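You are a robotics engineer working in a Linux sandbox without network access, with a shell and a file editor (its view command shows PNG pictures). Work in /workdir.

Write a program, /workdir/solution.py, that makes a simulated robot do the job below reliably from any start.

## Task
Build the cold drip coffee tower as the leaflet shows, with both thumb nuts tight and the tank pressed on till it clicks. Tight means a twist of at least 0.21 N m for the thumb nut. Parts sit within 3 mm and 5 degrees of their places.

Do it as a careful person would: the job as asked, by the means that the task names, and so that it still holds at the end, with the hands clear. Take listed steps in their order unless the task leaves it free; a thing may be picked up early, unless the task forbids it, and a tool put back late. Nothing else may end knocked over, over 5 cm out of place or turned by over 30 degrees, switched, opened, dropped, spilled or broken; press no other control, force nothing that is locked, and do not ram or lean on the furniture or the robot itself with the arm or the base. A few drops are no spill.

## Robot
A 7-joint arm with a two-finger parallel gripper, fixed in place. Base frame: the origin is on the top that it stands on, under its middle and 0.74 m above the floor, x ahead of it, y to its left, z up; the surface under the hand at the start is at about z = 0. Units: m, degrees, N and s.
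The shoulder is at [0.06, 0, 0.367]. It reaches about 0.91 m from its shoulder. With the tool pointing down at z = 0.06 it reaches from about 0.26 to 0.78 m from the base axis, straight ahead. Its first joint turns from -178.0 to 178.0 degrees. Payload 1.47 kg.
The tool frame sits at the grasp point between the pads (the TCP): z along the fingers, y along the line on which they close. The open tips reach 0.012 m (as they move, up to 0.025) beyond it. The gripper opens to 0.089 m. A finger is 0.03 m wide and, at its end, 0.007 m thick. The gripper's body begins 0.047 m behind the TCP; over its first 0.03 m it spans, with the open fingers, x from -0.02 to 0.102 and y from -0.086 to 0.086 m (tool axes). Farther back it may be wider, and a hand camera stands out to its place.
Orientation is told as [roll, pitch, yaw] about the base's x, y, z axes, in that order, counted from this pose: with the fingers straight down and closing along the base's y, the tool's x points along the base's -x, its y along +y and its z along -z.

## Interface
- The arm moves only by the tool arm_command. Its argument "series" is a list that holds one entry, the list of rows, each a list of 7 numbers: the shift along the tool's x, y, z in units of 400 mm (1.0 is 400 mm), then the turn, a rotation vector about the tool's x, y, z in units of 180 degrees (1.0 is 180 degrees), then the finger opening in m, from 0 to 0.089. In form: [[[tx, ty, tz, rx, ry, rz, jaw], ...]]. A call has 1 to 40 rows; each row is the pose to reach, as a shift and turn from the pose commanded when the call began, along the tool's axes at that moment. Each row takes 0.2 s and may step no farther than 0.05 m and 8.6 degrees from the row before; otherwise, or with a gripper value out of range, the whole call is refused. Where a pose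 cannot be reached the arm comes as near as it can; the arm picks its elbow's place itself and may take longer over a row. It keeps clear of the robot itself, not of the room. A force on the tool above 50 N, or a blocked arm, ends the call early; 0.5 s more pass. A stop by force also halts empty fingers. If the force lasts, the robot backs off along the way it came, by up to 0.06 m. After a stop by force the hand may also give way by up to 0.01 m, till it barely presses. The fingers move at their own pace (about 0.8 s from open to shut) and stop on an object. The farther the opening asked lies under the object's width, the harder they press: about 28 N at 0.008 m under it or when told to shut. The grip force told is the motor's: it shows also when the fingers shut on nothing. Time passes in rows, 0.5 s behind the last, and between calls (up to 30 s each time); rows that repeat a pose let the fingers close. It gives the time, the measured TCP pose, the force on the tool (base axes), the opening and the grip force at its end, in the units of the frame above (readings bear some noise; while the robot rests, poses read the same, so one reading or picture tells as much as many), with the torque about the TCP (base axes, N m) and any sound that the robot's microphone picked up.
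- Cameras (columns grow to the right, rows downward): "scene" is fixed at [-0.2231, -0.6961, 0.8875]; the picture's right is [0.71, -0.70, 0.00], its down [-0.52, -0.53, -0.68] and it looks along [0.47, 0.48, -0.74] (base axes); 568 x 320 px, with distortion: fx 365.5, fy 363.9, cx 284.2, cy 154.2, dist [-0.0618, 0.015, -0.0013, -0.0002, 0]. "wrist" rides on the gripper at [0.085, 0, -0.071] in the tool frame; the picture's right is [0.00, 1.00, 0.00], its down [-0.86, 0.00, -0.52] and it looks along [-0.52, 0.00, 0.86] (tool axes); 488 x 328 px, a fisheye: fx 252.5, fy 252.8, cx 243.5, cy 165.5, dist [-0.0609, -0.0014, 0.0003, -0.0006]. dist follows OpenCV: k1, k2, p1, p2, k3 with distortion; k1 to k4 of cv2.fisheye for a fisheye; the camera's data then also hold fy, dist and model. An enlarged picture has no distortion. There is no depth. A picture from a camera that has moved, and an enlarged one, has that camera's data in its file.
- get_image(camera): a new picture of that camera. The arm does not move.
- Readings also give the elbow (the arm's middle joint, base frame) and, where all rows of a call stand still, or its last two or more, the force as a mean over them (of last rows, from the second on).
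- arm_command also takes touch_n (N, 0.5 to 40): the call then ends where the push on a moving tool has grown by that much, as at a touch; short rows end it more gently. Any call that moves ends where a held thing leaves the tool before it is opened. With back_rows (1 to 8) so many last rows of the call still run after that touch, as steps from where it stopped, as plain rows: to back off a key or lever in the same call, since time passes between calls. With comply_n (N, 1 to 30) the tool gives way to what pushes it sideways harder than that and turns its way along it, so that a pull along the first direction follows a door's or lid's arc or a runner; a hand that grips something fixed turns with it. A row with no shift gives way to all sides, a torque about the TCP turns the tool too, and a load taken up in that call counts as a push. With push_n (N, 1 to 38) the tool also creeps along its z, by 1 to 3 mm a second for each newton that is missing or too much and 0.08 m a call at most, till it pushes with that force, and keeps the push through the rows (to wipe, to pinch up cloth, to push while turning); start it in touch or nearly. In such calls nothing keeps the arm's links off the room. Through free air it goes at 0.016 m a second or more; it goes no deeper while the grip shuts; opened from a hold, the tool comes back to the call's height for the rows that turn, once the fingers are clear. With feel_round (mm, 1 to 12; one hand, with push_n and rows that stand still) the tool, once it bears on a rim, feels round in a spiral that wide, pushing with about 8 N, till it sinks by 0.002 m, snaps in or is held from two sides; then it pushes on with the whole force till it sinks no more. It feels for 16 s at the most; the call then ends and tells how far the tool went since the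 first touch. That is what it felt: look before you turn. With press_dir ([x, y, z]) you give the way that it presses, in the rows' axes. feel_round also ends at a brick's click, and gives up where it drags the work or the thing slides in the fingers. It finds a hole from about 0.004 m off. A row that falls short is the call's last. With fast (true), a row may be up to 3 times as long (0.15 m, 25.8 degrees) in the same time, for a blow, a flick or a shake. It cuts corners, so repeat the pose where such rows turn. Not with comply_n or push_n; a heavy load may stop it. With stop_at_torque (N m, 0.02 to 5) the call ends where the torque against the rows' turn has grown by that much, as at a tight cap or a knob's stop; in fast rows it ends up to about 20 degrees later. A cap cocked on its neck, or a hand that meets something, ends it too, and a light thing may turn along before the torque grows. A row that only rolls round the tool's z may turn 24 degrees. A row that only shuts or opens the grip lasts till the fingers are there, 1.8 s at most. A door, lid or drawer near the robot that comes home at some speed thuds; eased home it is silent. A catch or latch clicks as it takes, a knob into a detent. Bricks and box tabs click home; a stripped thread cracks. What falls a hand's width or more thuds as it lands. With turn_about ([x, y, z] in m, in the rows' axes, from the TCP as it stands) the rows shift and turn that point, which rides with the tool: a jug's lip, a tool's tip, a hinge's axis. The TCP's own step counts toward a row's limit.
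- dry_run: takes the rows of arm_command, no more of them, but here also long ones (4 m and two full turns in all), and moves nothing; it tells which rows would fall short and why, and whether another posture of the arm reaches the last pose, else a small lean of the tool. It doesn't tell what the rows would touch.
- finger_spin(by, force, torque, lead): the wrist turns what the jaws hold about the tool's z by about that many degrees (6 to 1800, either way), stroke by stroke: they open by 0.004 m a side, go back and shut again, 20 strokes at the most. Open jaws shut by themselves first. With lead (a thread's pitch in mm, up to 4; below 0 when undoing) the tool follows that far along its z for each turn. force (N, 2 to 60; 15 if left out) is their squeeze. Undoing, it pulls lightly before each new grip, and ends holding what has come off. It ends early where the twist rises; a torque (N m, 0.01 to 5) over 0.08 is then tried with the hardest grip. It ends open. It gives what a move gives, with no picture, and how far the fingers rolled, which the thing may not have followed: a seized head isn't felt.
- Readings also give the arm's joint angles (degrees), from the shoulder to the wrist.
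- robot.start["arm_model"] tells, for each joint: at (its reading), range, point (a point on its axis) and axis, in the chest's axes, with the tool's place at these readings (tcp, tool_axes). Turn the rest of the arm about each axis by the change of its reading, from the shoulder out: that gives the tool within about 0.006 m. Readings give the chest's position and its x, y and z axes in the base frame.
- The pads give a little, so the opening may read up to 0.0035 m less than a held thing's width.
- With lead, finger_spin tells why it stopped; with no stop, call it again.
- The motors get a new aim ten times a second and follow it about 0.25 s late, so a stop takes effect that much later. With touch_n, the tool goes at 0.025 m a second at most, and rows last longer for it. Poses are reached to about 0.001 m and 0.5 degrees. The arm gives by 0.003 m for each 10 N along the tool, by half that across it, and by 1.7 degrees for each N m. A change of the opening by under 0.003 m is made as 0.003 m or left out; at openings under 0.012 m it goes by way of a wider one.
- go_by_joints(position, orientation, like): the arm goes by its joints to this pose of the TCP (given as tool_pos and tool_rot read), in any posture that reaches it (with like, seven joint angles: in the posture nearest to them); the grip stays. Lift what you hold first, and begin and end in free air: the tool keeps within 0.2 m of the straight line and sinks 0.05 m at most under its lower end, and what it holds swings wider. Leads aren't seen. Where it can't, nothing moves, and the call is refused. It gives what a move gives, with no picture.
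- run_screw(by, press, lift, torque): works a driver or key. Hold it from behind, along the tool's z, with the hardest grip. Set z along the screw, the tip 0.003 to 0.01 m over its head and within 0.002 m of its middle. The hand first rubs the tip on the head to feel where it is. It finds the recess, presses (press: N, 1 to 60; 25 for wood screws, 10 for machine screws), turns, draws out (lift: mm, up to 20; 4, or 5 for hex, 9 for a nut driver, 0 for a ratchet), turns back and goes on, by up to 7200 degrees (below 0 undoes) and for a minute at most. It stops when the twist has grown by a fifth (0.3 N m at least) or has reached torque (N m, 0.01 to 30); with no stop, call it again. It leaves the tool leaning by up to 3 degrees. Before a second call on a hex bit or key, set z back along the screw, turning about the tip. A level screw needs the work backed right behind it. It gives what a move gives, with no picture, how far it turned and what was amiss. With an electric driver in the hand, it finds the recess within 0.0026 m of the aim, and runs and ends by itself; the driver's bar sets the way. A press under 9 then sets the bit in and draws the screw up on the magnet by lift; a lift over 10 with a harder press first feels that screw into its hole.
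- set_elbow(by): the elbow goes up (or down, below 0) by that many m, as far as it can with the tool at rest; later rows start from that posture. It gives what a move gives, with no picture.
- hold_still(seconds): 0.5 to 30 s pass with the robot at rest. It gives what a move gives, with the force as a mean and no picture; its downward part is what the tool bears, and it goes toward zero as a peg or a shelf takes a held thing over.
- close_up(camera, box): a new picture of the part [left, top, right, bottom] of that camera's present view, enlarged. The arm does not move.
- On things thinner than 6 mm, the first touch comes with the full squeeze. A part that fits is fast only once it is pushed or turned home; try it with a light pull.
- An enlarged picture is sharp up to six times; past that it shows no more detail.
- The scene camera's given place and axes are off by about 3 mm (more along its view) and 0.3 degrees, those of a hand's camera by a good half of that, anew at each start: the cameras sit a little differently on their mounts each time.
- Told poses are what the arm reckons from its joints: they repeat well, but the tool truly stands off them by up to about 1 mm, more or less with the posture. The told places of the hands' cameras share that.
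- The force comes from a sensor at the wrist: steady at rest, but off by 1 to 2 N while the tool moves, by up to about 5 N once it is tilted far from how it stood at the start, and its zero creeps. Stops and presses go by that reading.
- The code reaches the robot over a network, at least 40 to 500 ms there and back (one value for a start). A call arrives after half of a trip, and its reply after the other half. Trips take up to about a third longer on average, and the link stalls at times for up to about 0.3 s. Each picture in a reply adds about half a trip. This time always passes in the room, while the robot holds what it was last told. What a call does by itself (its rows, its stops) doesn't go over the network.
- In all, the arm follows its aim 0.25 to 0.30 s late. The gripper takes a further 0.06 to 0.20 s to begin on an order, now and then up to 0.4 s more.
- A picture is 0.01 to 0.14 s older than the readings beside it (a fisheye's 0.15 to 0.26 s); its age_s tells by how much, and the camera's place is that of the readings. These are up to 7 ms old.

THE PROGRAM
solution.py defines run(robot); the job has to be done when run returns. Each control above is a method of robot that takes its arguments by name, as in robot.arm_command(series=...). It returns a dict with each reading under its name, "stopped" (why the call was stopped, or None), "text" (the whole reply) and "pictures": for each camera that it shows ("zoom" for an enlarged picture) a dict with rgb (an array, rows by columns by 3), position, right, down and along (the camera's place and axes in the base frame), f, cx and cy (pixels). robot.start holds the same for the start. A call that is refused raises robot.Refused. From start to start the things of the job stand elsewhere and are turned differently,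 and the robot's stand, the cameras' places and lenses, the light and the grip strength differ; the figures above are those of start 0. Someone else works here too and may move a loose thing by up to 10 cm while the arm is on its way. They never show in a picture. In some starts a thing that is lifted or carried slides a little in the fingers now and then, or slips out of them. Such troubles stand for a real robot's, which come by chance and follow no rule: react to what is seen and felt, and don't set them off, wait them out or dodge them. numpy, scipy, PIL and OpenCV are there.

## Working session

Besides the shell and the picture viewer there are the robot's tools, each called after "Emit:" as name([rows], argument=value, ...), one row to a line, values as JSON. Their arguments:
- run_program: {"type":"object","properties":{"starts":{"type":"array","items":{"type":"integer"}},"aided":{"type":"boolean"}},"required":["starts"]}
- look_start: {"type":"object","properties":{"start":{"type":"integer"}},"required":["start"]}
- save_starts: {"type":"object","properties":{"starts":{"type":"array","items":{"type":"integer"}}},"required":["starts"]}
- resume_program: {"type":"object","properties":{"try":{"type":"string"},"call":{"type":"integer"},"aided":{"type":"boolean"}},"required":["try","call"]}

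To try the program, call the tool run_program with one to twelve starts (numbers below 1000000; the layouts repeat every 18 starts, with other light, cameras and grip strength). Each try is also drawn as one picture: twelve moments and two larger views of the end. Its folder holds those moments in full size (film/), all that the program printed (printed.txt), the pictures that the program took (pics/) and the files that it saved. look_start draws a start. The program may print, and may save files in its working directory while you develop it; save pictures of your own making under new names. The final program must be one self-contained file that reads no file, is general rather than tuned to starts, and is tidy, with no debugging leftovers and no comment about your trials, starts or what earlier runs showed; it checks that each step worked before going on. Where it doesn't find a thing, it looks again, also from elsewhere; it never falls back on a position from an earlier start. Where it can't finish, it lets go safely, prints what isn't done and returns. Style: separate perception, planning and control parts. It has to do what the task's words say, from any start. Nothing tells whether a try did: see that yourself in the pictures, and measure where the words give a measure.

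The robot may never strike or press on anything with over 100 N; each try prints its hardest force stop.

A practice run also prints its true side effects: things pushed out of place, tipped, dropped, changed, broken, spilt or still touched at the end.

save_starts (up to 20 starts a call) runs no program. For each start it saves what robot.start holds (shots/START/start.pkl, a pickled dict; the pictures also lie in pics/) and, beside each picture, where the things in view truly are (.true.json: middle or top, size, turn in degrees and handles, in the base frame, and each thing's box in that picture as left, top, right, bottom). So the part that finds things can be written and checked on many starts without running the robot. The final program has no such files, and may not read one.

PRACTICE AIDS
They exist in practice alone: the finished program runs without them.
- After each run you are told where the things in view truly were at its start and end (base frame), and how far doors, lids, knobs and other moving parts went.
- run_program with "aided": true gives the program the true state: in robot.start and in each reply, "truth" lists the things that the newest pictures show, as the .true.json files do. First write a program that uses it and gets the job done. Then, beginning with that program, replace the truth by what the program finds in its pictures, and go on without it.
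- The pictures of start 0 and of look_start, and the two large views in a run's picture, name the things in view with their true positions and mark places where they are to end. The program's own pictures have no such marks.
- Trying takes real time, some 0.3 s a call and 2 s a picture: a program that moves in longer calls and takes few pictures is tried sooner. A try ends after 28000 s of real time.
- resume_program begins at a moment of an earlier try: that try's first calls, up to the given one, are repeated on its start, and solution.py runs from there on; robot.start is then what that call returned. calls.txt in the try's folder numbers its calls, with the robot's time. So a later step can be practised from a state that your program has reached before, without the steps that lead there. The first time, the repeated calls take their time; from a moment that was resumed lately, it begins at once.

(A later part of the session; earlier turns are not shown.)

```bash
cd /workdir && cat src/80_hand.py src/90_build.py src/70_arm.py
```

```text
# ======================================================================================
# Control: taking parts and setting them down
# ======================================================================================

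class Astray(Trouble):
    """A part is not where it was; it should be somewhere round a point."""

    def __init__(self, message, around):
        super().__init__(message)
        self.around = around


class TowerShifted(Trouble):
    """The base is not where it was."""


class Hand:
    """Takes a part, keeps track of how it sits between the fingers, and lets go of it."""

    def __init__(self, arm, camera, planner):
        self.arm, self.camera, self.planner, self.world = arm, camera, planner, planner.world
        self.kind = self.hold = self.first_hold = self.seeming = self.origin = None
        self.way_out, self.free_level, self.in_sight = [], 0.0, True

    @property
    def part(self):
        return Thing(self.kind, self.arm.at @ inverse(self.hold.tool))

    @property
    def points(self):
        return load_points(self.kind, self.hold)

    def look(self, thing):
        return self.camera.zoom(thing.skin(0.01), 0.012)

    def _sight(self, move, views):
        """Adds a look at the part to the views, and gives the way's poses for where the part shows in them."""
        thing, way = move.thing, move.pick
        view = self.look(thing)
        if view is not None:
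            slack, screens = PROPPED if thing.propped else SHIFTED, self.world.standing(thing)
            views.append(view)
            seen, _ = local_fit(Thing(thing.kind, way.at), views, slack, screens)
            if len(views) > 1 and (seen is None or not borne_out(seen, [view], screens)):
                seen, _ = local_fit(Thing(thing.kind, way.at), [view], slack, screens)
            if seen is None:
                raise Astray(f"the {thing.kind.name} is not where it was", thing.middle)
            thing.at = self.world.grounded(seen).at
        poses = [(thing.at if views else way.at) @ inverse(way.at) @ T for T in way.poses]
        if gap(poses[-1], way.poses[-1])[0] > np.clip(way.room - 0.001, 0.002, 0.008):
            raise Trouble(f"the {thing.kind.name} stands aside from where it was expected")
        return poses

    def _feel_to(self, target, thing, step):
        if self.arm.line(target, step, touch_n=5) and gap(self.arm.at, target)[0] > 0.003:
            raise Astray(f"the hand met something on its way to the {thing.kind.name}", thing.middle)

    def _approach(self, move):
        """Goes by sight down the way to the part, all but its last leg, and gives the pose where that ends."""
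        views = []
        self.arm.set_jaw(move.pick.jaw)
        self.arm.travel(move.pick.joints, hand_points(move.pick.jaw)[::3])
        poses = self._sight(move, views)
        self.way_out = poses[-2::-1]
        for target in poses[1:-1]:
            self._feel_to(target, move.thing, 0.04)
        self.planner.failed_grasps.append(poses[-1])
        poses = self._sight(move, views)
        if gap(self.arm.aim, poses[-2])[0] > 0.0015:
            self.arm.go(poses[-2])
        self.way_out = poses[-2::-1]
        return poses[-1]

    def _gripped(self, thing, hold, view):
        """Where the part is once the pads have shut on it: midway between them, and on the ground as before."""
        across, planned = self.arm.at[:3, 1] * (1, 1, 0), thing.at @ hold.tool
        centred = shifted(planned, across * (across @ (self.arm.at - planned)[:3, 3])) @ inverse(hold.shut.tool)
        part = self.world.grounded(Thing(thing.kind, centred))
        from_above = view is not None and angle_between(part.middle - view.eye, -Z) < 55
        return from_above and local_fit(part, [view], GRIPPED, self.world.standing())[0] or part

    def take(self, move):
        """Takes the part and lifts it clear."""
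        thing, width = move.thing, move.hold.width
        self._feel_to(self._approach(move), thing, 0.003)
        self.arm.set_jaw(width - 0.012)
        self.arm.rest()
        if not -0.006 < self.arm.opening - width < 0.005:
            self.arm.set_jaw(move.pick.jaw)
            raise Astray(f"the fingers did not close on the {thing.kind.name}", thing.middle)
        self.planner.failed_grasps.clear()
        self.world.loose.remove(thing)
        view = self.look(thing)
        part = self._gripped(thing, move.hold, view)
        self.hold = self.first_hold = Hold(width, inverse(part.at) @ self.arm.at)
        self.seeming = inverse(self.arm.at) @ (self._fit_slid(part, view)[0] or part).at
        self.kind, self.origin = thing.kind, move.pick
        self.withdraw()
        self.check()

    def drag(self, move):
        """Draws the part along under the tips of the shut fingers."""
        touching = self._approach(move)
        self.arm.set_jaw(0.0)
        if not self.arm.line(touching, 0.0015, touch_n=3):
            self.lower(touching[2, 3] - 0.007, slowly=0.007, touch=3)
        self.way_out, self.free_level = [], move.pick.poses[0][2, 3]
        self.arm.line(shifted(self.arm.aim, -Z * 0.002))
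        self.arm.line(shifted(self.arm.aim, move.drag), 0.004, touch_n=15)
        self.planner.failed_grasps.clear()
        self.withdraw()

    def withdraw(self):
        """Goes back up into free air, the way it came."""
        for target in self.way_out:
            if target[2, 3] > self.arm.at[2, 3] + 0.002:
                self.arm.go(target)
        self.arm.rise(self.free_level)
        self.way_out, self.free_level = [], 0.0

    def holds(self):
        return self.hold is not None and self.arm.opening > self.hold.width - 0.007

    def _fit_held(self, part, view):
        if not part.kind.round:
            return local_fit(part, [view], TURNED)
        return local_fit(part, [view], HELD, frame=pose(part.middle, turn_between(Z, part.middle - view.eye)))

    def _fit_slid(self, part, view):
        if not part.kind.round:
            return local_fit(part, [view], TIPPED)
        near, sunk = (local_fit(Thing(part.kind, shifted(part.at, -Z * by)), [view], SLID, frame=self.arm.at) for by in (0, 0.013))
        return sunk if sunk[1] > near[1] + 0.1 else near

    def _fit_tipped(self, part, view):
        """The part fitted with all freedoms. A shelf is also tried tipped far about the place where it is pinched."""
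        pinch = self.arm.at @ pose(Z * apply(inverse(self.arm.at), part.middle)[2])
        tips = [] if part.kind.round else [turn(axis, angle) for axis in (X, Y, Z) for angle in (-22, -11, 11, 22)]
        seeds = [part] + [Thing(part.kind, pinch @ pose(axes=tip) @ inverse(pinch) @ part.at) for tip in tips]
        return max((local_fit(seed, [view], TIPPED) for seed in seeds), key=lambda found: found[1])

    def check(self):
        """Looks how the part sits in the fingers by now.

        Depth is hard to tell. So the part counts as slid only where that fits the picture clearly better than
        both the place where it was gripped and the place where it seemed to be then."""
        view, part = self.look(self.part), self.part
        if not self.holds():
            raise Trouble(f"the {self.kind.name} slipped out of the fingers")
        if view is None:
            return
        (held, firm), (slid, loose) = self._fit_held(part, view), self._fit_slid(part, view)
        firm = max(firm, self._fit_held(Thing(self.kind, self.arm.at @ self.seeming), view)[1])
        seen = (slid if loose > firm + 0.11 else held) or slid or self._fit_tipped(part, view)[0]
        self.in_sight = seen is not None
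        if self.in_sight and np.any(np.greater(gap(seen.at, part.at), (0.0005, 0.3))):
            self.hold = Hold(self.hold.width, inverse(seen.at) @ self.arm.at)

    def sits_badly(self):
        shift, angle = gap(self.hold.tool, self.first_hold.tool)
        return shift > 0.006 or angle > 7 or not (self.in_sight or self.kind.round)

    def lower(self, level, slowly, touch=4):
        """Lowers the tool to level, the last stretch slowly, and tells whether it touched something before."""
        for aim, step in ((level + slowly, 0.04), (level, 0.0015)):
            drop = self.arm.aim[2, 3] - aim
            if drop > 0.002 and self.arm.line(shifted(self.arm.aim, -Z * drop), step, touch_n=touch):
                return True
        return False

    def let_go(self, jaw):
        """Opens the fingers and gives the part as it was left. From then on, withdrawing takes the fingers well over it."""
        part = self.part
        self.arm.set_jaw(jaw)
        self.kind = self.hold = None
        lowest = apply(self.arm.at, finger_points(0.0))[:, 2].min()
        self.free_level = self.arm.at[2, 3] + max(s.top for s in part.solids) + 0.025 - lowest
        return part

    def way_to(self, goal, top):
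        """The way that brings the part to goal, or to just over it where the fingers reach lower than the part."""
        for over in (0, 0.0015, 0.003):
            way = self.planner.place(self.part, shifted(goal, Z * over), self.hold, top)
            if way is not None:
                return way
        raise Trouble(f"the {self.kind.name} is not held so that it can be put in its place")

    def set_down(self, spot):
        """Stands the part on the table at spot."""
        way = self.way_to(spot, SPOT_TOP)
        self.arm.travel(way.joints, self.points)
        self.check()
        tool = way.at @ self.hold.tool
        self.arm.go(shifted(tool, Z * (way.poses[0][2, 3] - tool[2, 3])))
        self.way_out = [self.arm.aim]
        self.lower(tool[2, 3] - 0.012, slowly=0.024)
        self.world.admit([Thing(self.let_go(way.jaw).kind, way.at)])
        self.withdraw()

    def put_back(self):
        """Leaves the part where it was taken."""
        way = self.origin
        self.arm.travel(way.joints, self.points)
        self.way_out = way.poses[-2::-1]
        for target in way.poses[1:]:
            if self.arm.line(target, 0.005, touch_n=4):
                break
        self.world.loose.append(Thing(self.let_go(way.jaw).kind, way.at))
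        self.withdraw()

    def empty(self):
        """Sets down what it holds, and rises into free air."""
        self.withdraw()
        if self.holds():
            spot = self.planner.spot_for(self.part, self.hold)
            self.put_back() if spot is None else self.set_down(spot)


# ======================================================================================
# Control: the job
# ======================================================================================

class Builder:
    """Carries out the leaflet's steps, and gets over what goes wrong in them."""

    def __init__(self, robot):
        pictures = robot.start["pictures"]
        self.world = World(find_table([View(pictures["scene"]), View(pictures["wrist"], robot.start["opening"])]))
        self.planner = Planner(Kinematics(robot.start), self.world)
        self.arm = Arm(robot, self.planner)
        self.camera = Camera(robot, self.arm)
        self.scout = Scout(self.arm, self.camera, self.planner)
        self.hand = Hand(self.arm, self.camera, self.planner)
        self.fitter = Fitter(self.hand)

    def _finish(self, step, seat, level):
        """Fastens a part that the open fingers stand round, level over its seat, and leaves it."""
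        if step.kind is NUT:
            seat = self.fitter.tighten(seat, level)
        if not self.fitter.leave(step, seat):
            raise Astray(f"the {step.kind.name} is not on its seat", seat[:3, 3])

    def _attempt(self, step):
        """Makes the next move toward the step's end."""
        if not self.world.loose_of(step.kind):
            self.scout.search(step.kind, self.world.base.middle)
        if not self.world.loose_of(step.kind):
            raise Trouble(f"the {step.kind.name} is not to be found")
        parts = self.world.loose_of(step.kind)
        try:
            move = self.planner.move(parts, step.seat(self.world.mate(step)))
        except Trouble as trouble:
            raise Astray(trouble, parts[0].middle) from None
        if move.drag is not None:
            self.hand.drag(move)
            return self.scout.search(move.thing.kind, move.thing.middle + move.drag)
        self.hand.take(move)
        if move.spot is not None:
            self.hand.set_down(move.spot)
            if move.spot[2, 3] > 0.001:
                self.scout.search(move.thing.kind, move.spot[:3, 3])
        elif self.hand.sits_badly():
            raise Trouble(f"the {step.kind.name} has slid in the fingers")
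        else:
            self._finish(step, self.fitter.build_in(step), step.proud)

    def _look_at_seat(self, step):
        """Looks from two sides for a part that was lost over its seat, and tells whether it is there.

        One that sits right is entered as built; a nut on its rod is tightened; one that sits badly is entered as loose."""
        seat = step.seat(self.world.mate(step))
        part = Thing(step.kind, shifted(seat, Z * step.proud / 2))
        views = self.scout.views_round(part)
        if step.kind not in (NUT, TANK) and self.fitter.sits_right(step, seat, views):
            return True
        seen, _ = local_fit(part, views, LOOSENED if step.x else TIPPED, self.world.standing())
        if seen is not None and step.kind is NUT:
            self.fitter.reach_nut(seen)
            self._finish(step, seat, (seen.at - seat)[2, 3])
        elif seen is not None:
            self.world.loose.append(seen)
        return seen is not None

    def _recover(self, step, trouble):
        """Gets the hand free and the world right again."""
        around = getattr(trouble, "around", None)
        self.arm.rest()
        if self.hand.hold is not None and not self.hand.holds():
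            around = self.hand.let_go(self.hand.hold.width + 0.01).middle
        self.hand.empty()
        seat = step.seat(self.world.mate(step))
        over_seat = around is not None and np.linalg.norm((around - seat[:3, 3])[:2]) < 0.05
        if isinstance(trouble, TowerShifted) or over_seat:
            self.scout.find_tower()
        if around is not None and not (over_seat and self._look_at_seat(step)):
            self.scout.search(step.kind, around)

    def do(self, step):
        done, troubles = len(self.world.built) + 1, []
        for _ in range(24):
            try:
                if troubles:
                    self._recover(step, troubles.pop())
                if len(self.world.built) < done:
                    self._attempt(step)
            except Trouble as trouble:
                print(f"Trying again: {trouble}.")
                troubles.append(trouble)
            if len(self.world.built) == done:
                return
        raise Trouble(f"the {step.kind.name} could not be built in")


def run(robot):
    builder = None
    try:
        builder = Builder(robot)
        builder.scout.explore()
        for step in STEPS:
            builder.do(step)
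        print("The tower is built.")
    except (Trouble, robot.Refused) as trouble:
        left = STEPS[len(builder.world.built) if builder else 0:]
        print(f"Stopped: {trouble}. Not built in: {', '.join(step.kind.name for step in left)}.")
    if builder:
        with suppress(Trouble, robot.Refused):
            builder.hand.empty()


# ======================================================================================
# Control: the arm
# ======================================================================================

class Arm:
    """Moves the tool in the base frame and keeps the newest readings."""

    def __init__(self, robot, planner):
        self.robot, self.planner = robot, planner
        self.jaw, self.clicks, self.trail = OPEN, 0, []
        self._read(robot.start)

    def _read(self, reply):
        """Takes in a reply, and tells why its call was stopped, if it was."""
        self.text, self.stopped, self.resting = reply["text"], reply["stopped"], False
        self.at = self.aim = pose(reply["tool_pos"], tool_axes(*reply["tool_rot"][::-1]))
        self.joints, self.opening = np.array(reply["joint angles"]), reply["opening"]
        self.force, self.moment = np.array(reply["contact_force"]), np.array(reply["moment"])
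        self.clicks += any(line.startswith("heard") and ("snap" in line or "click" in line)
                           for line in self.text.splitlines())
        return self.stopped

    def _aimed_at(self, aim):
        """Takes aim as the pose last commanded, unless the reply speaks against that."""
        off, askew = gap(aim, self.at)
        if off < 0.0022 and askew < 1.5 and "measured one" not in self.text:
            self.aim = aim

    def _row(self, target):
        step = inverse(self.aim) @ target
        spin = Rotation.from_matrix(step[:3, :3]).as_rotvec(degrees=True)
        return [float(v) for v in (*step[:3, 3] / 0.4, *spin / 180, self.jaw)]

    def line(self, target, step=0.04, **how):
        """Goes straight to target in rows of that length, and tells why it stopped short, if it did."""
        start, (length, angle) = self.aim, gap(self.aim, target)
        count = int(np.clip(np.ceil(max(length / step, angle / 7)), 1, 40))
        rows = [self._row(between(start, target, (k + 1) / count)) for k in range(count)]
        if self._read(self.robot.arm_command(series=[rows], **how)):
            way = target[:3, 3] - start[:3, 3]
            target = between(start, target, np.clip((self.at - start)[:3, 3] @ way / (way @ way + 1e-9), 0, 1))
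        self._aimed_at(target)
        return self.stopped

    def go(self, target, **how):
        """Goes straight to target, where nothing should be in the way."""
        if self.line(target, **how) or self.aim is not target and self.line(target, **how):
            raise Trouble(f"the arm was stopped: {self.stopped}")

    def rise(self, level):
        """Goes straight up to level, as far as it can."""
        target = shifted(self.aim, Z * (level - self.aim[2, 3]))
        if level > self.aim[2, 3] and not self.line(target) and self.aim is not target:
            self.line(target)

    def _by_joints(self, joints):
        target = self.planner.kinematics.forward(joints)
        angles = Rotation.from_matrix(target[:3, :3] @ TOOL_DOWN).as_euler("xyz", degrees=True)
        try:
            reply = self.robot.go_by_joints(position=target[:3, 3].tolist(), orientation=angles.tolist(), like=joints.tolist())
        except self.robot.Refused:
            if gap(self.aim, target)[0] > 0.3:
                raise Trouble("the arm finds no way") from None
            return self.go(target)
        if self._read(reply):
            raise Trouble(f"the arm was stopped: {self.stopped}")
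        self._aimed_at(target)

    def travel(self, goal, points):
        """Goes by joints to the posture goal; points are the hand and its load, in the tool's frame."""
        for stop in self.planner.route(self.joints, goal, points, self.trail):
            start = self.joints
            self.trail = [start] + self.trail[:3]
            count = int(np.ceil(np.abs((stop - start) * (1, 1.2, 1, 1, 0.7, 0.7, 0.3)).max() / 65))
            for k in range(count):
                self._by_joints(start + (stop - start) * (k + 1) / count)

    def rest(self):
        """Lets the arm come to rest."""
        if not self.resting:
            aim = self.aim
            self._read(self.robot.hold_still(seconds=0.5))
            self.aim, self.resting = aim, True

    def set_jaw(self, opening):
        opening = float(np.clip(opening, 0, OPEN))
        if opening != self.jaw:
            self.jaw = opening
            self.line(self.aim)

    def push_down(self, force):
        """Pushes straight down with that force for a while."""
        down = (self.aim[:3, :3].T @ -Z).tolist()
        self._read(self.robot.arm_command(series=[[self._row(self.aim)] * 10], push_n=force, press_dir=down))

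    def spin(self, degrees, torque, lead):
        """Turns what lies between the jaws like a nut, and tells whether the twist rose to the torque."""
        self._read(self.robot.finger_spin(by=degrees, force=15, torque=torque, lead=lead))
        return "rose to the torque" in self.text
```

```bash
cd /workdir && cat src/32_fit.py src/40_camera.py; cat dev/hook.py
```

```text
# ======================================================================================
# Perception: fitting a part's model to the edges in pictures
# ======================================================================================

# How far a thing is likely to be from where it is expected: along three axes (m) and about them (degrees).
SHIFTED = (0.003, 0.003, 0.0007, 0, 0, 2.5)
OFFSET = (0.002, 0.002, 0.0007, 0, 0, 0)
PROPPED = (0.003, 0.003, 0.001, 5, 5, 5)
GRIPPED = (0.001, 0.001, 0, 0, 0, 1.5)
HELD = (0.0008, 0.0008, 0, 0, 0, 0)
TURNED = (0.0012, 0.0012, 0, 0, 0, 4)
SLID = (0.005, 0.0002, 0.005, 0, 5, 0)
SEATED = (0.0012, 0.0012, 0.0008, 0, 0, 0.6)
LEANING = (0.001, 0.001, 0.001, 2, 2, 0)
LOOSENED = (0.002, 0.002, 0.004, 0, 0, 0)
TIPPED = (0.003, 0.003, 0.004, 5, 5, 4)


@dataclass
class Edges:
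    """Points on a thing's edges in one view. Normals lie square to the line of sight and point outward."""
    points: np.ndarray
    tangents: np.ndarray
    normals: np.ndarray
    materials: np.ndarray
    outer: np.ndarray


def visible_edges(thing, view, screens=()):
    """The edges of thing that neither it, nor the robot, nor the screening solids hide."""
    solids = thing.solids
    bodies = [s.grown(-0.0003, 0.0002) for s in solids]
    found = []
    for k, solid in enumerate(solids + [mark.moved(thing.at) for mark in thing.kind.marks]):
        points, tangents, outer = solid.edges(view.eye, thing.kind.edge_step)
        seen, outer = view.inside(points), outer & (solid.material != "rim")
        for body in bodies[:k] + bodies[k + 1:]:
            entry = body.entry(view.eye, points)
            if body.material != "glass":
                seen &= entry > (0.994 if solid.material == "rim" else 1.0)
            if body.material == solid.material:
                outer &= np.isinf(entry)
        normals = unit(np.cross(tangents, points - view.eye))
        normals *= np.sign(((points - solid.at[:3, 3]) * normals).sum(1, keepdims=True) + 1e-12)
        found.append([column[seen] for column in (points, tangents, normals, np.full(len(points), solid.material), outer)])
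    columns = [np.concatenate(column) for column in zip(*found)]
    seen = np.ones(len(columns[0]), bool)
    for screen in [s.grown(0.0008, 0.0008) for s in view.hand + view.load + STAND] + list(screens):
        if screen.material != "glass":
            seen &= screen.entry(view.eye, columns[0]) > 1
    return Edges(*(column[seen] for column in columns))


def colour_response(view, edges, offsets):
    """Along each outline point's normal: how well the part's material ends there."""
    span = max(2, int(round(0.006 / (offsets[1] - offsets[0]))))
    wider = np.linspace(-1, 1, len(offsets) + 2 * span) * (offsets[-1] + span * (offsets[1] - offsets[0]))
    pixels = view.project(edges.points[:, None] + edges.normals[:, None] * wider[:, None])
    like, used = np.zeros(pixels.shape[:2], np.float32), np.zeros(len(pixels), bool)
    for material in set(edges.materials[edges.outer]) & set(view.materials):
        rows = edges.outer & (edges.materials == material)
        like[rows], used[rows] = view.sample(view.materials[material], pixels[rows]), True
    step = np.r_[np.ones(span), 0, -np.ones(span)] / span
    return ndimage.correlate1d(like, step, axis=1)[:, span:-span].clip(0), used


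def edge_response(view, edges, offsets):
    """Along each point's normal: how clearly an edge runs there."""
    distance = np.linalg.norm(edges.points - view.eye, axis=1).mean()
    blur = max(offsets[1] - offsets[0], distance / view.focal[0])
    across = edges.points[:, None] + edges.normals[:, None] * offsets[:, None]
    levels = sum(view.sample(view.levels, view.project(across + edges.tangents[:, None] * blur * k))
                 for k in (-1.5, -0.5, 0.5, 1.5)) / 4
    sigma = blur / (offsets[1] - offsets[0])
    slope = ndimage.gaussian_filter1d(levels, sigma, axis=1, order=1, mode="nearest") * sigma * 2.5
    strength = np.linalg.norm(slope + 0.8 * (slope - slope.mean(2, keepdims=True)), axis=2)
    crest = strength / (ndimage.maximum_filter1d(strength, 2 * int(2 * sigma + 0.5) + 1, axis=1) + 1e-6)
    noise = 3.5 * view.grain * np.linalg.norm(np.exp(-np.maximum(levels, 1.8)), axis=2)
    return strength ** 2 / (strength ** 2 + noise ** 2 + 0.07 ** 2) * crest ** 4, np.ones(len(strength), bool)


def climb(responses, offsets, rates, slack):
    """The small motion that brings the edges onto the best responses, and the mean response there.

    Rates tell how each point moves along its normal with each freedom; slack is how far each is likely to go."""
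    reach, rows, rates = offsets[-1], np.arange(len(rates)), rates * slack
    spacing = offsets[1] - offsets[0]

    def worth(motions, blur):
        smooth = np.pad(ndimage.gaussian_filter1d(responses, blur, axis=1), ((0, 0), (1, 1)))
        columns = np.rint((motions @ rates.T + reach) / spacing).astype(int).clip(-1, len(offsets)) + 1
        return smooth[rows, columns].mean(1) * np.exp(-0.02 * (motions ** 2).sum(1))

    spread = np.minimum(1.2, 0.7 * reach / (np.abs(rates).max(0) + 1e-9))
    trials = np.random.default_rng(0).normal(size=(500, len(slack))) * spread * np.linspace(0, 1, 500)[:, None] ** 0.5
    motions = trials[np.argsort(-worth(trials, 2.5))[:5]]
    for motion in motions:
        for window in np.array([4, 3, 3, 2, 2, 1.5, 1.5, 1.2]) * spacing:
            near = responses * np.exp(-0.5 * ((offsets - (rates @ motion)[:, None]) / window) ** 2)
            peak = near.max(1)
            weights = peak ** 2 / window ** 2 / 4
            wanted = near ** 2 @ offsets / ((near ** 2).sum(1) + 1e-12)
            motion[:] = np.linalg.solve(rates.T * weights @ rates + np.eye(len(slack)), rates.T @ (weights * wanted))
    scores = worth(motions, 0.8)
    return motions[scores.argmax()] * slack, scores.max()


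def nudged(T, frame, motion):
    """T after a small motion (shift, then rotation vector) along and about the axes of frame."""
    return frame @ pose(motion[:3], Rotation.from_rotvec(motion[3:]).as_matrix()) @ inverse(frame) @ T


def edge_rates(edges, frame):
    arms = np.cross(edges.points - frame[:3, 3], edges.normals)
    return np.hstack([edges.normals @ frame[:3, :3], arms @ frame[:3, :3]])


def fit(thing, views, slack, reaches, respond=edge_response, screens=(), frame=None):
    """The thing moved to where it matches the views best, and how well it matches (0 to 1).

    Slack (three in m, three in degrees) counts along the axes of frame: by default the base's, at the thing."""
    slack = np.array(slack) * (1, 1, 1, *np.radians([1, 1, 1])) + 1e-7
    score = 0.0
    for reach in reaches:
        offsets, about = np.linspace(-reach, reach, 41), pose(thing.middle) if frame is None else frame
        responses, rates = [], []
        for view in views:
            edges = visible_edges(thing, view, screens)
            if len(edges.points) > 5:
                response, used = respond(view, edges, offsets)
                responses.append(response[used])
                rates.append(edge_rates(edges, about)[used])
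        if sum(map(len, rates)) < 12:
            return thing, 0.0
        motion, score = climb(np.vstack(responses), offsets, np.vstack(rates), slack)
        thing = Thing(thing.kind, nudged(thing.at, about, motion))
    return thing, score


def calibrate(base, looks):
    """The wrist camera's mounting error and the base's pose, from looks (lists of views) from several sides."""
    error, likely = np.eye(4), np.r_[[0.0017] * 3, [0.003] * 3, 0.01, 0.01, 0.0007, 0.001, 0.001, 0.05]
    total = np.zeros(12)
    for reaches, slack in (((0.007, 0.003), 0.003), ((0.002, 0.001), 0.001), ((0.001,), 0.0005)):
        rates, wanted = [], []
        for views in looks:
            views = [view.mount(error) for view in views]
            seen, score = fit(base, views, (slack,) * 3 + (150 * slack,) * 3, reaches)
            for view in views:
                edges = visible_edges(base, view)
                weights = score / (0.0003 + 0.001 * np.linalg.norm(edges.points - view.eye, axis=1))
                rates.append(np.hstack([-edge_rates(edges, view.at), edge_rates(edges, base.at)]) * weights[:, None])
                moved = apply(seen.at @ inverse(base.at), edges.points) - edges.points
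                wanted.append((moved * edges.normals).sum(1) * weights)
        rates, wanted = np.vstack(rates), np.concatenate(wanted)
        step = least_squares(lambda p: np.r_[rates @ p - wanted, (total + p) / likely], np.zeros(12),
                             loss="soft_l1", x_scale=likely).x
        total += step
        error, base = nudged(error, error, step[:6]), Thing(base.kind, nudged(base.at, base.at, step[6:]))
    return error, Thing(base.kind, pose(base.at[:3, 3], turn(Z, bearing(base.at[:3, 0]))))


def colour_share(thing, views, screens=()):
    """How well the colours of thing end at its outline (0 to 1)."""
    shares = [np.zeros(1)]
    for view in views:
        edges = visible_edges(thing, view, screens)
        if len(edges.points) > 5:
            response, used = colour_response(view, edges, np.linspace(-0.001, 0.001, 5))
            shares.append(response[used, 2])
    return np.concatenate(shares).mean()


def local_fit(thing, views, slack, screens=(), frame=None):
    """The thing fitted to the views, and how well they bear it out; None and 0 if they don't.

    It is tried where it is expected, and where edges or colours farther off draw it."""
    views, reach = [view for view in views if view is not None], 3.5 * max(slack[:3])
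    starts = [thing] + [fit(thing, views, slack, (reach, reach / 2.5), respond, screens, frame)[0]
                        for respond in (edge_response, colour_response) if reach > 0.004]
    fine = np.minimum(slack, (0.0012, 0.0012, 0.0012, 2, 2, 2))
    fits = [fit(start, views, fine, (0.0025, 0.001), edge_response, screens, frame)[0] for start in starts]
    shares = [evidence(seen, views, screens)[0] for seen in fits]
    worths = [(share + 0.5 * colour_share(seen, views, screens)) * (share > convincing(thing.kind) - 0.05)
              for seen, share in zip(fits, shares)]
    return (fits[int(np.argmax(worths))], max(worths)) if max(worths) > 0 else (None, 0.0)


def convincing(kind):
    """The share of its edges that a part shows at least, where it truly is."""
    return 0.47 if kind.clear else 0.7


def borne_out(thing, views, screens=()):
    return evidence(thing, views, screens)[0] > convincing(thing.kind) - 0.05


def evidence(thing, views, screens=()):
    """How well the views show the edges of thing (0 to 1), and the mean length of these edges."""
    found = [(view, visible_edges(thing, view, screens)) for view in views]
    responses = [edge_response(view, edges, np.linspace(-0.002, 0.002, 41))[0][:, 16:25].max(1)
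                 for view, edges in found if len(edges.points) > 5]
    if not responses:
        return 0.0, 0.0
    return np.concatenate(responses).mean(), sum(map(len, responses)) * thing.kind.edge_step / len(views)


class Camera:
    """Takes pictures with the wrist camera, and knows how it truly sits on the hand."""

    def __init__(self, robot, arm):
        self.robot, self.arm = robot, arm
        self.lens = View(robot.start["pictures"]["wrist"])
        self.mount, self.error, self.tint = inverse(arm.at) @ self.lens.told, np.eye(4), None

    def _view(self, picture, load=()):
        view = View(picture, self.arm.opening).mount(self.error)
        view.tint, view.load = self.tint, list(load)
        self.arm.at = view.told @ inverse(self.mount)
        return view

    def learn_tint(self, views):
        self.tint = table_tint(views)
        for view in views:
            view.tint = self.tint

    def whole(self):
        self.arm.rest()
        return self._view(self.robot.get_image(camera="wrist")["pictures"]["wrist"])

    def sees(self, points):
        """Which of the points lie in the present view."""
        self.lens.at = self.arm.at @ self.mount @ self.error
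        return self.lens.inside(points)

    def shows_well(self, thing, screens):
        """Whether thing is near, in full view, and seen from above but not straight down."""
        if not self.sees(thing.skin(0.03)).all():
            return False
        sight = thing.middle - self.lens.eye
        hand = [s.moved(self.arm.at).grown(0.006, 0.006) for s in finger_solids(self.arm.opening) + palm_solids()[:1]]
        return (np.linalg.norm(sight) < 0.45 and angle_between(sight, -Z) > 12 and angle_between(sight, self.lens.at[:3, 2]) < 30
                and not any(hidden(point, self.lens.eye, screens + hand) for point in (thing.middle, thing.at[:3, 3] + Z * 0.004)))

    def zoom(self, points, margin, load=()):
        """An enlarged picture of the points, with a margin round them; None if too few of them are in view."""
        self.arm.rest()
        points = np.atleast_2d(points)
        seen = self.sees(points)
        if seen.mean() < 0.25:
            return None
        pixels = self.lens.project(points[seen])
        rim = margin * self.lens.focal[0] / np.linalg.norm(points[seen] - self.lens.eye, axis=1).min()
        middle, half = (pixels.min(0) + pixels.max(0)) / 2, np.maximum(np.ptp(pixels, axis=0) / 2 + rim, 40)
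        corners = np.clip([middle - half, middle + half], 0, self.lens.size)
        return self._view(self.robot.close_up(camera="wrist", box=corners.ravel().tolist())["pictures"]["zoom"], load)


# ---------------- dev hook (never part of the final program) ----------------
import time as _tm, pickle as _pk, traceback as _tb, os as _os, copy as _cp
np.set_printoptions(precision=4,suppress=True,linewidth=200)
_KINDS={k.name:k for k in PARTS+[BASE,ROD,RODS,PEG_BOARD,RACK,SOMETHING,LEAFLET,LEAFLET_FOOT]}
_R=None; _B=None; _N=[0]
def _t(th): return None if th is None else (th.kind.name,th.at.copy())
def _s(th): return 'None' if th is None else '%s %s t%.1f y%.1f'%(th.kind.name,np.round(th.middle*1000,1).tolist(),th.tilt,bearing(th.at[:3,0] if th.tilt<45 or th.tilt>135 else th.at[:3,2]))
def _v(v):
    d={k:x for k,x in v.__dict__.items() if k not in('levels','materials','hand','rgb','load')}; d['free']=None
    d['load']=[(s.at,s.half,s.material) for s in v.load]; d['jpg']=cv2.imencode('.png',v.rgb)[1]; return d
def _sol(ss): return [(s.at,tuple(s.half),s.material) for s in ss]
def _dump(tag,obj):
    _N[0]+=1; _pk.dump(obj,open('d%03d_%s.pkl'%(_N[0],tag),'wb')); return 'd%03d'%_N[0]
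def _world(w): return dict(table=_sol([w.table]),unknown=w.unknown,fixtures=_sol(w.fixtures),boards=[_t(t) for t in w.boards],base=_t(w.base),loose=[_t(t) for t in w.loose],built=[_t(t) for t in w.built])
def _unworld(d,w=None):
    T=lambda t:None if t is None else Thing(_KINDS[t[0]],t[1])
    w=w or World(None); w.table=Solid(*d['table'][0]); w.unknown=d['unknown']; w.fixtures=[Solid(*s) for s in d['fixtures']]
    w.boards=[T(t) for t in d['boards']]; w.base=T(d['base']); w.loose=[T(t) for t in d['loose']]; w.built=[T(t) for t in d['built']]; return w
def _wrap(cls,name,before=None,after=None):
    fn=getattr(cls,name)
    def g(self,*a,**k):
        if before: before(self,*a,**k)
        t0=_tm.process_time()
        try: r=fn(self,*a,**k)
        except Trouble as e: _R.note('!!',name,type(e).__name__,e); raise
        if after: after(self,r,_tm.process_time()-t0,*a,**k)
        return r
    setattr(cls,name,g)
def _hs(m): return str(m.thing.kind.fitting.index(m.hold)) if m.hold in m.thing.kind.fitting else 'F%.0f/%.0f'%(m.hold.width*1e3,angle_between(m.pick.poses[-1][:3,2],-Z))
def _truth(th):
    c=[t for t in _R.__dict__.get('truth',[]) if np.linalg.norm(np.array(t['centre'])-th.middle)<0.02]
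    return ' TRUE %s'%[(t['name'],t['centre'],t['tilt']) for t in c] if c else ''
def _install():
    global local_fit
    lf=local_fit
    def local_fit(thing,views,slack,screens=(),frame=None):
        vs=[v for v in views if v is not None]; r,w=lf(thing,views,slack,screens,frame)
        f=r or thing; ev=evidence(f,vs,screens)
        import sys; who=sys._getframe(1).f_code.co_name
        if who=='identify': return r,w
        if who=='<genexpr>': who='tipped'
        tag=_dump(who.strip('_'),dict(thing=_t(thing),fit=_t(f),views=[_v(v) for v in vs],slack=slack,frame=frame,screens=_sol(screens),tool=_B.arm.at))
        _R.note(tag,who,'w%.2f'%w if r else 'REJECT','ev%.2f len%.2f'%ev,'d',np.round((f.middle-thing.middle)*1000,1).tolist(),'%.1fdeg'%gap(f.at,thing.at)[1],_s(f),_truth(f))
        return r,w
    def state(b,step):
        _pk.dump(dict(world=_world(b.world),error=b.camera.error,tint=b.camera.tint,start=_START,jaw=b.arm.jaw,call=_R.n),open('state%02d.pkl'%len(b.world.built),'wb'))
        _R.note('=== STEP',len(b.world.built),step.kind.name,'call',_R.n)
    _wrap(Builder,'do',state)
    _wrap(Finder,'guess',None,lambda f,r,t,kinds,toppled=False:_R.note('guess %.1fs'%t,len(kinds),toppled,'; '.join(_s(x) for x in r),
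        _dump('guess',dict(views=[_v(v) for v in f.views],world=_world(_B.world),found=[_t(x) for x in r],kinds=[k.name for k in kinds])) if len(r)<len(kinds) or kinds[0] is not BASE and kinds[0] in PARTS else ''))
    fi=Finder.__init__
    def init(f,world,views,around,radius,ruled_out=()): fi(f,world,views,around,radius,ruled_out); f.args=(_world(world),around,radius)
    Finder.__init__=init
    _wrap(Finder,'identify',None,lambda f,r,t,kinds,g:_R.note(_dump('identify',dict(views=[_v(v) for v in f.views],guess=_t(g),args=f.args,found=[_t(x) for x in r])),'identify %.1fs'%t,np.round(f.args[1]*1000).tolist(),'; '.join(_s(x)+' ev%.2f'%evidence(x,f.views)[0] for x in r)))
    _wrap(Planner,'move',None,lambda p,m,t,*a:_R.note('move %.1fs'%t,_s(m.thing),'hold',_hs(m),'room %.1f'%(m.pick.room*1000),'spot',None if m.spot is None else _s(Thing(m.thing.kind,m.spot))))
    _wrap(Scout,'_calibrate',None,lambda s,r,t:_R.note('calib',s.camera.error[:3,3]*1000,Rotation.from_matrix(s.camera.error[:3,:3]).as_rotvec(degrees=True),_s(s.world.base)))
    _wrap(Hand,'check',None,lambda h,r,t:_R.note('in hand',np.round(inverse(h.hold.tool)[:3,3]*1000,1).tolist(),np.round(inverse(h.hold.tool)[:3,2],3).tolist()))
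    _wrap(Fitter,'_insert',None,lambda b,r,t,step,tool:_R.note('insert',r,np.round((b.arm.at[:3,3]-tool[:3,3])*1000,1).tolist()))
    _wrap(Fitter,'_thread',None,lambda b,r,t,mouth,f,m:_R.note('thread',r,'%.1f'%((b.arm.at[2,3]-mouth)*1000),b.arm.force-f,b.arm.moment-m))
    _wrap(Builder,'_recover',lambda b,step,tr:_R.note('RECOVER',type(tr).__name__,tr))
    _wrap(Arm,'travel')
    _wrap(Hand,'drag',lambda h,m:_R.note('DRAG',m.drag))
    if DROPS:
        import zlib; rng=np.random.default_rng(zlib.crc32(repr(_START['joint angles']).encode()+_START['pictures']['wrist']['rgb'].tobytes()))
        plan={int(k):int(rng.integers(1,7)) for k in rng.choice([0,1,3,4,5,6,7,8,9,10,11,12,13,15],DROPS,replace=False)}; _R.note('DROPS',plan)
        def drop(arm,*a,**k):
            n=len(_B.world.built)
            if n in plan and _B.hand.holds() and _B.hand.kind is STEPS[n].kind and arm.at[2,3]>0.1:
                plan[n]-=1
                if plan[n]<=0:
                    del plan[n]; _R.note('FORCED DROP',_s(_B.hand.part)); j=arm.jaw; arm.set_jaw(j+0.03); arm.rest(); arm.set_jaw(j); raise Trouble('forced drop')
        _wrap(Arm,'_by_joints',None,drop); _wrap(Arm,'go',None,drop)
_run=run
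def run(robot):
    global _R,_B,_START
    _R=_Log(robot); _START=robot.start; _install()
    init=Builder.__init__
    def binit(b,r):
        global _B,_START
        _B=b
        if not RESUME: return init(b,r)
        d=_pk.load(open(RESUME,'rb')); now=r.start; _START=r.start=d['start']; init(b,r); b.arm._read(now if 'tool_pos' in now else robot.hold_still(seconds=0.5))
        _unworld(d['world'],b.world); b.camera.error,b.camera.tint,b.arm.jaw=d['error'],d['tint'],d['jaw']; b.scout.explore=lambda:None
        do=b.do; b.do=lambda step:do(step) if len(b.world.built)<=STEPS.index(step)<=LAST else None
    Builder.__init__=binit
    if not RESUME:
        do=Builder.do; Builder.do=lambda b,step:do(b,step) if STEPS.index(step)<=LAST else None
    try: _run(_R)
    except Exception: _R.note(_tb.format_exc()); print(_tb.format_exc()[-600:])
    _R.note('END'); _pk.dump(dict(world=_world(_B.world),start=_START,error=_B.camera.error,tint=_B.camera.tint,jaw=_B.arm.jaw),open('end.pkl','wb'))
```

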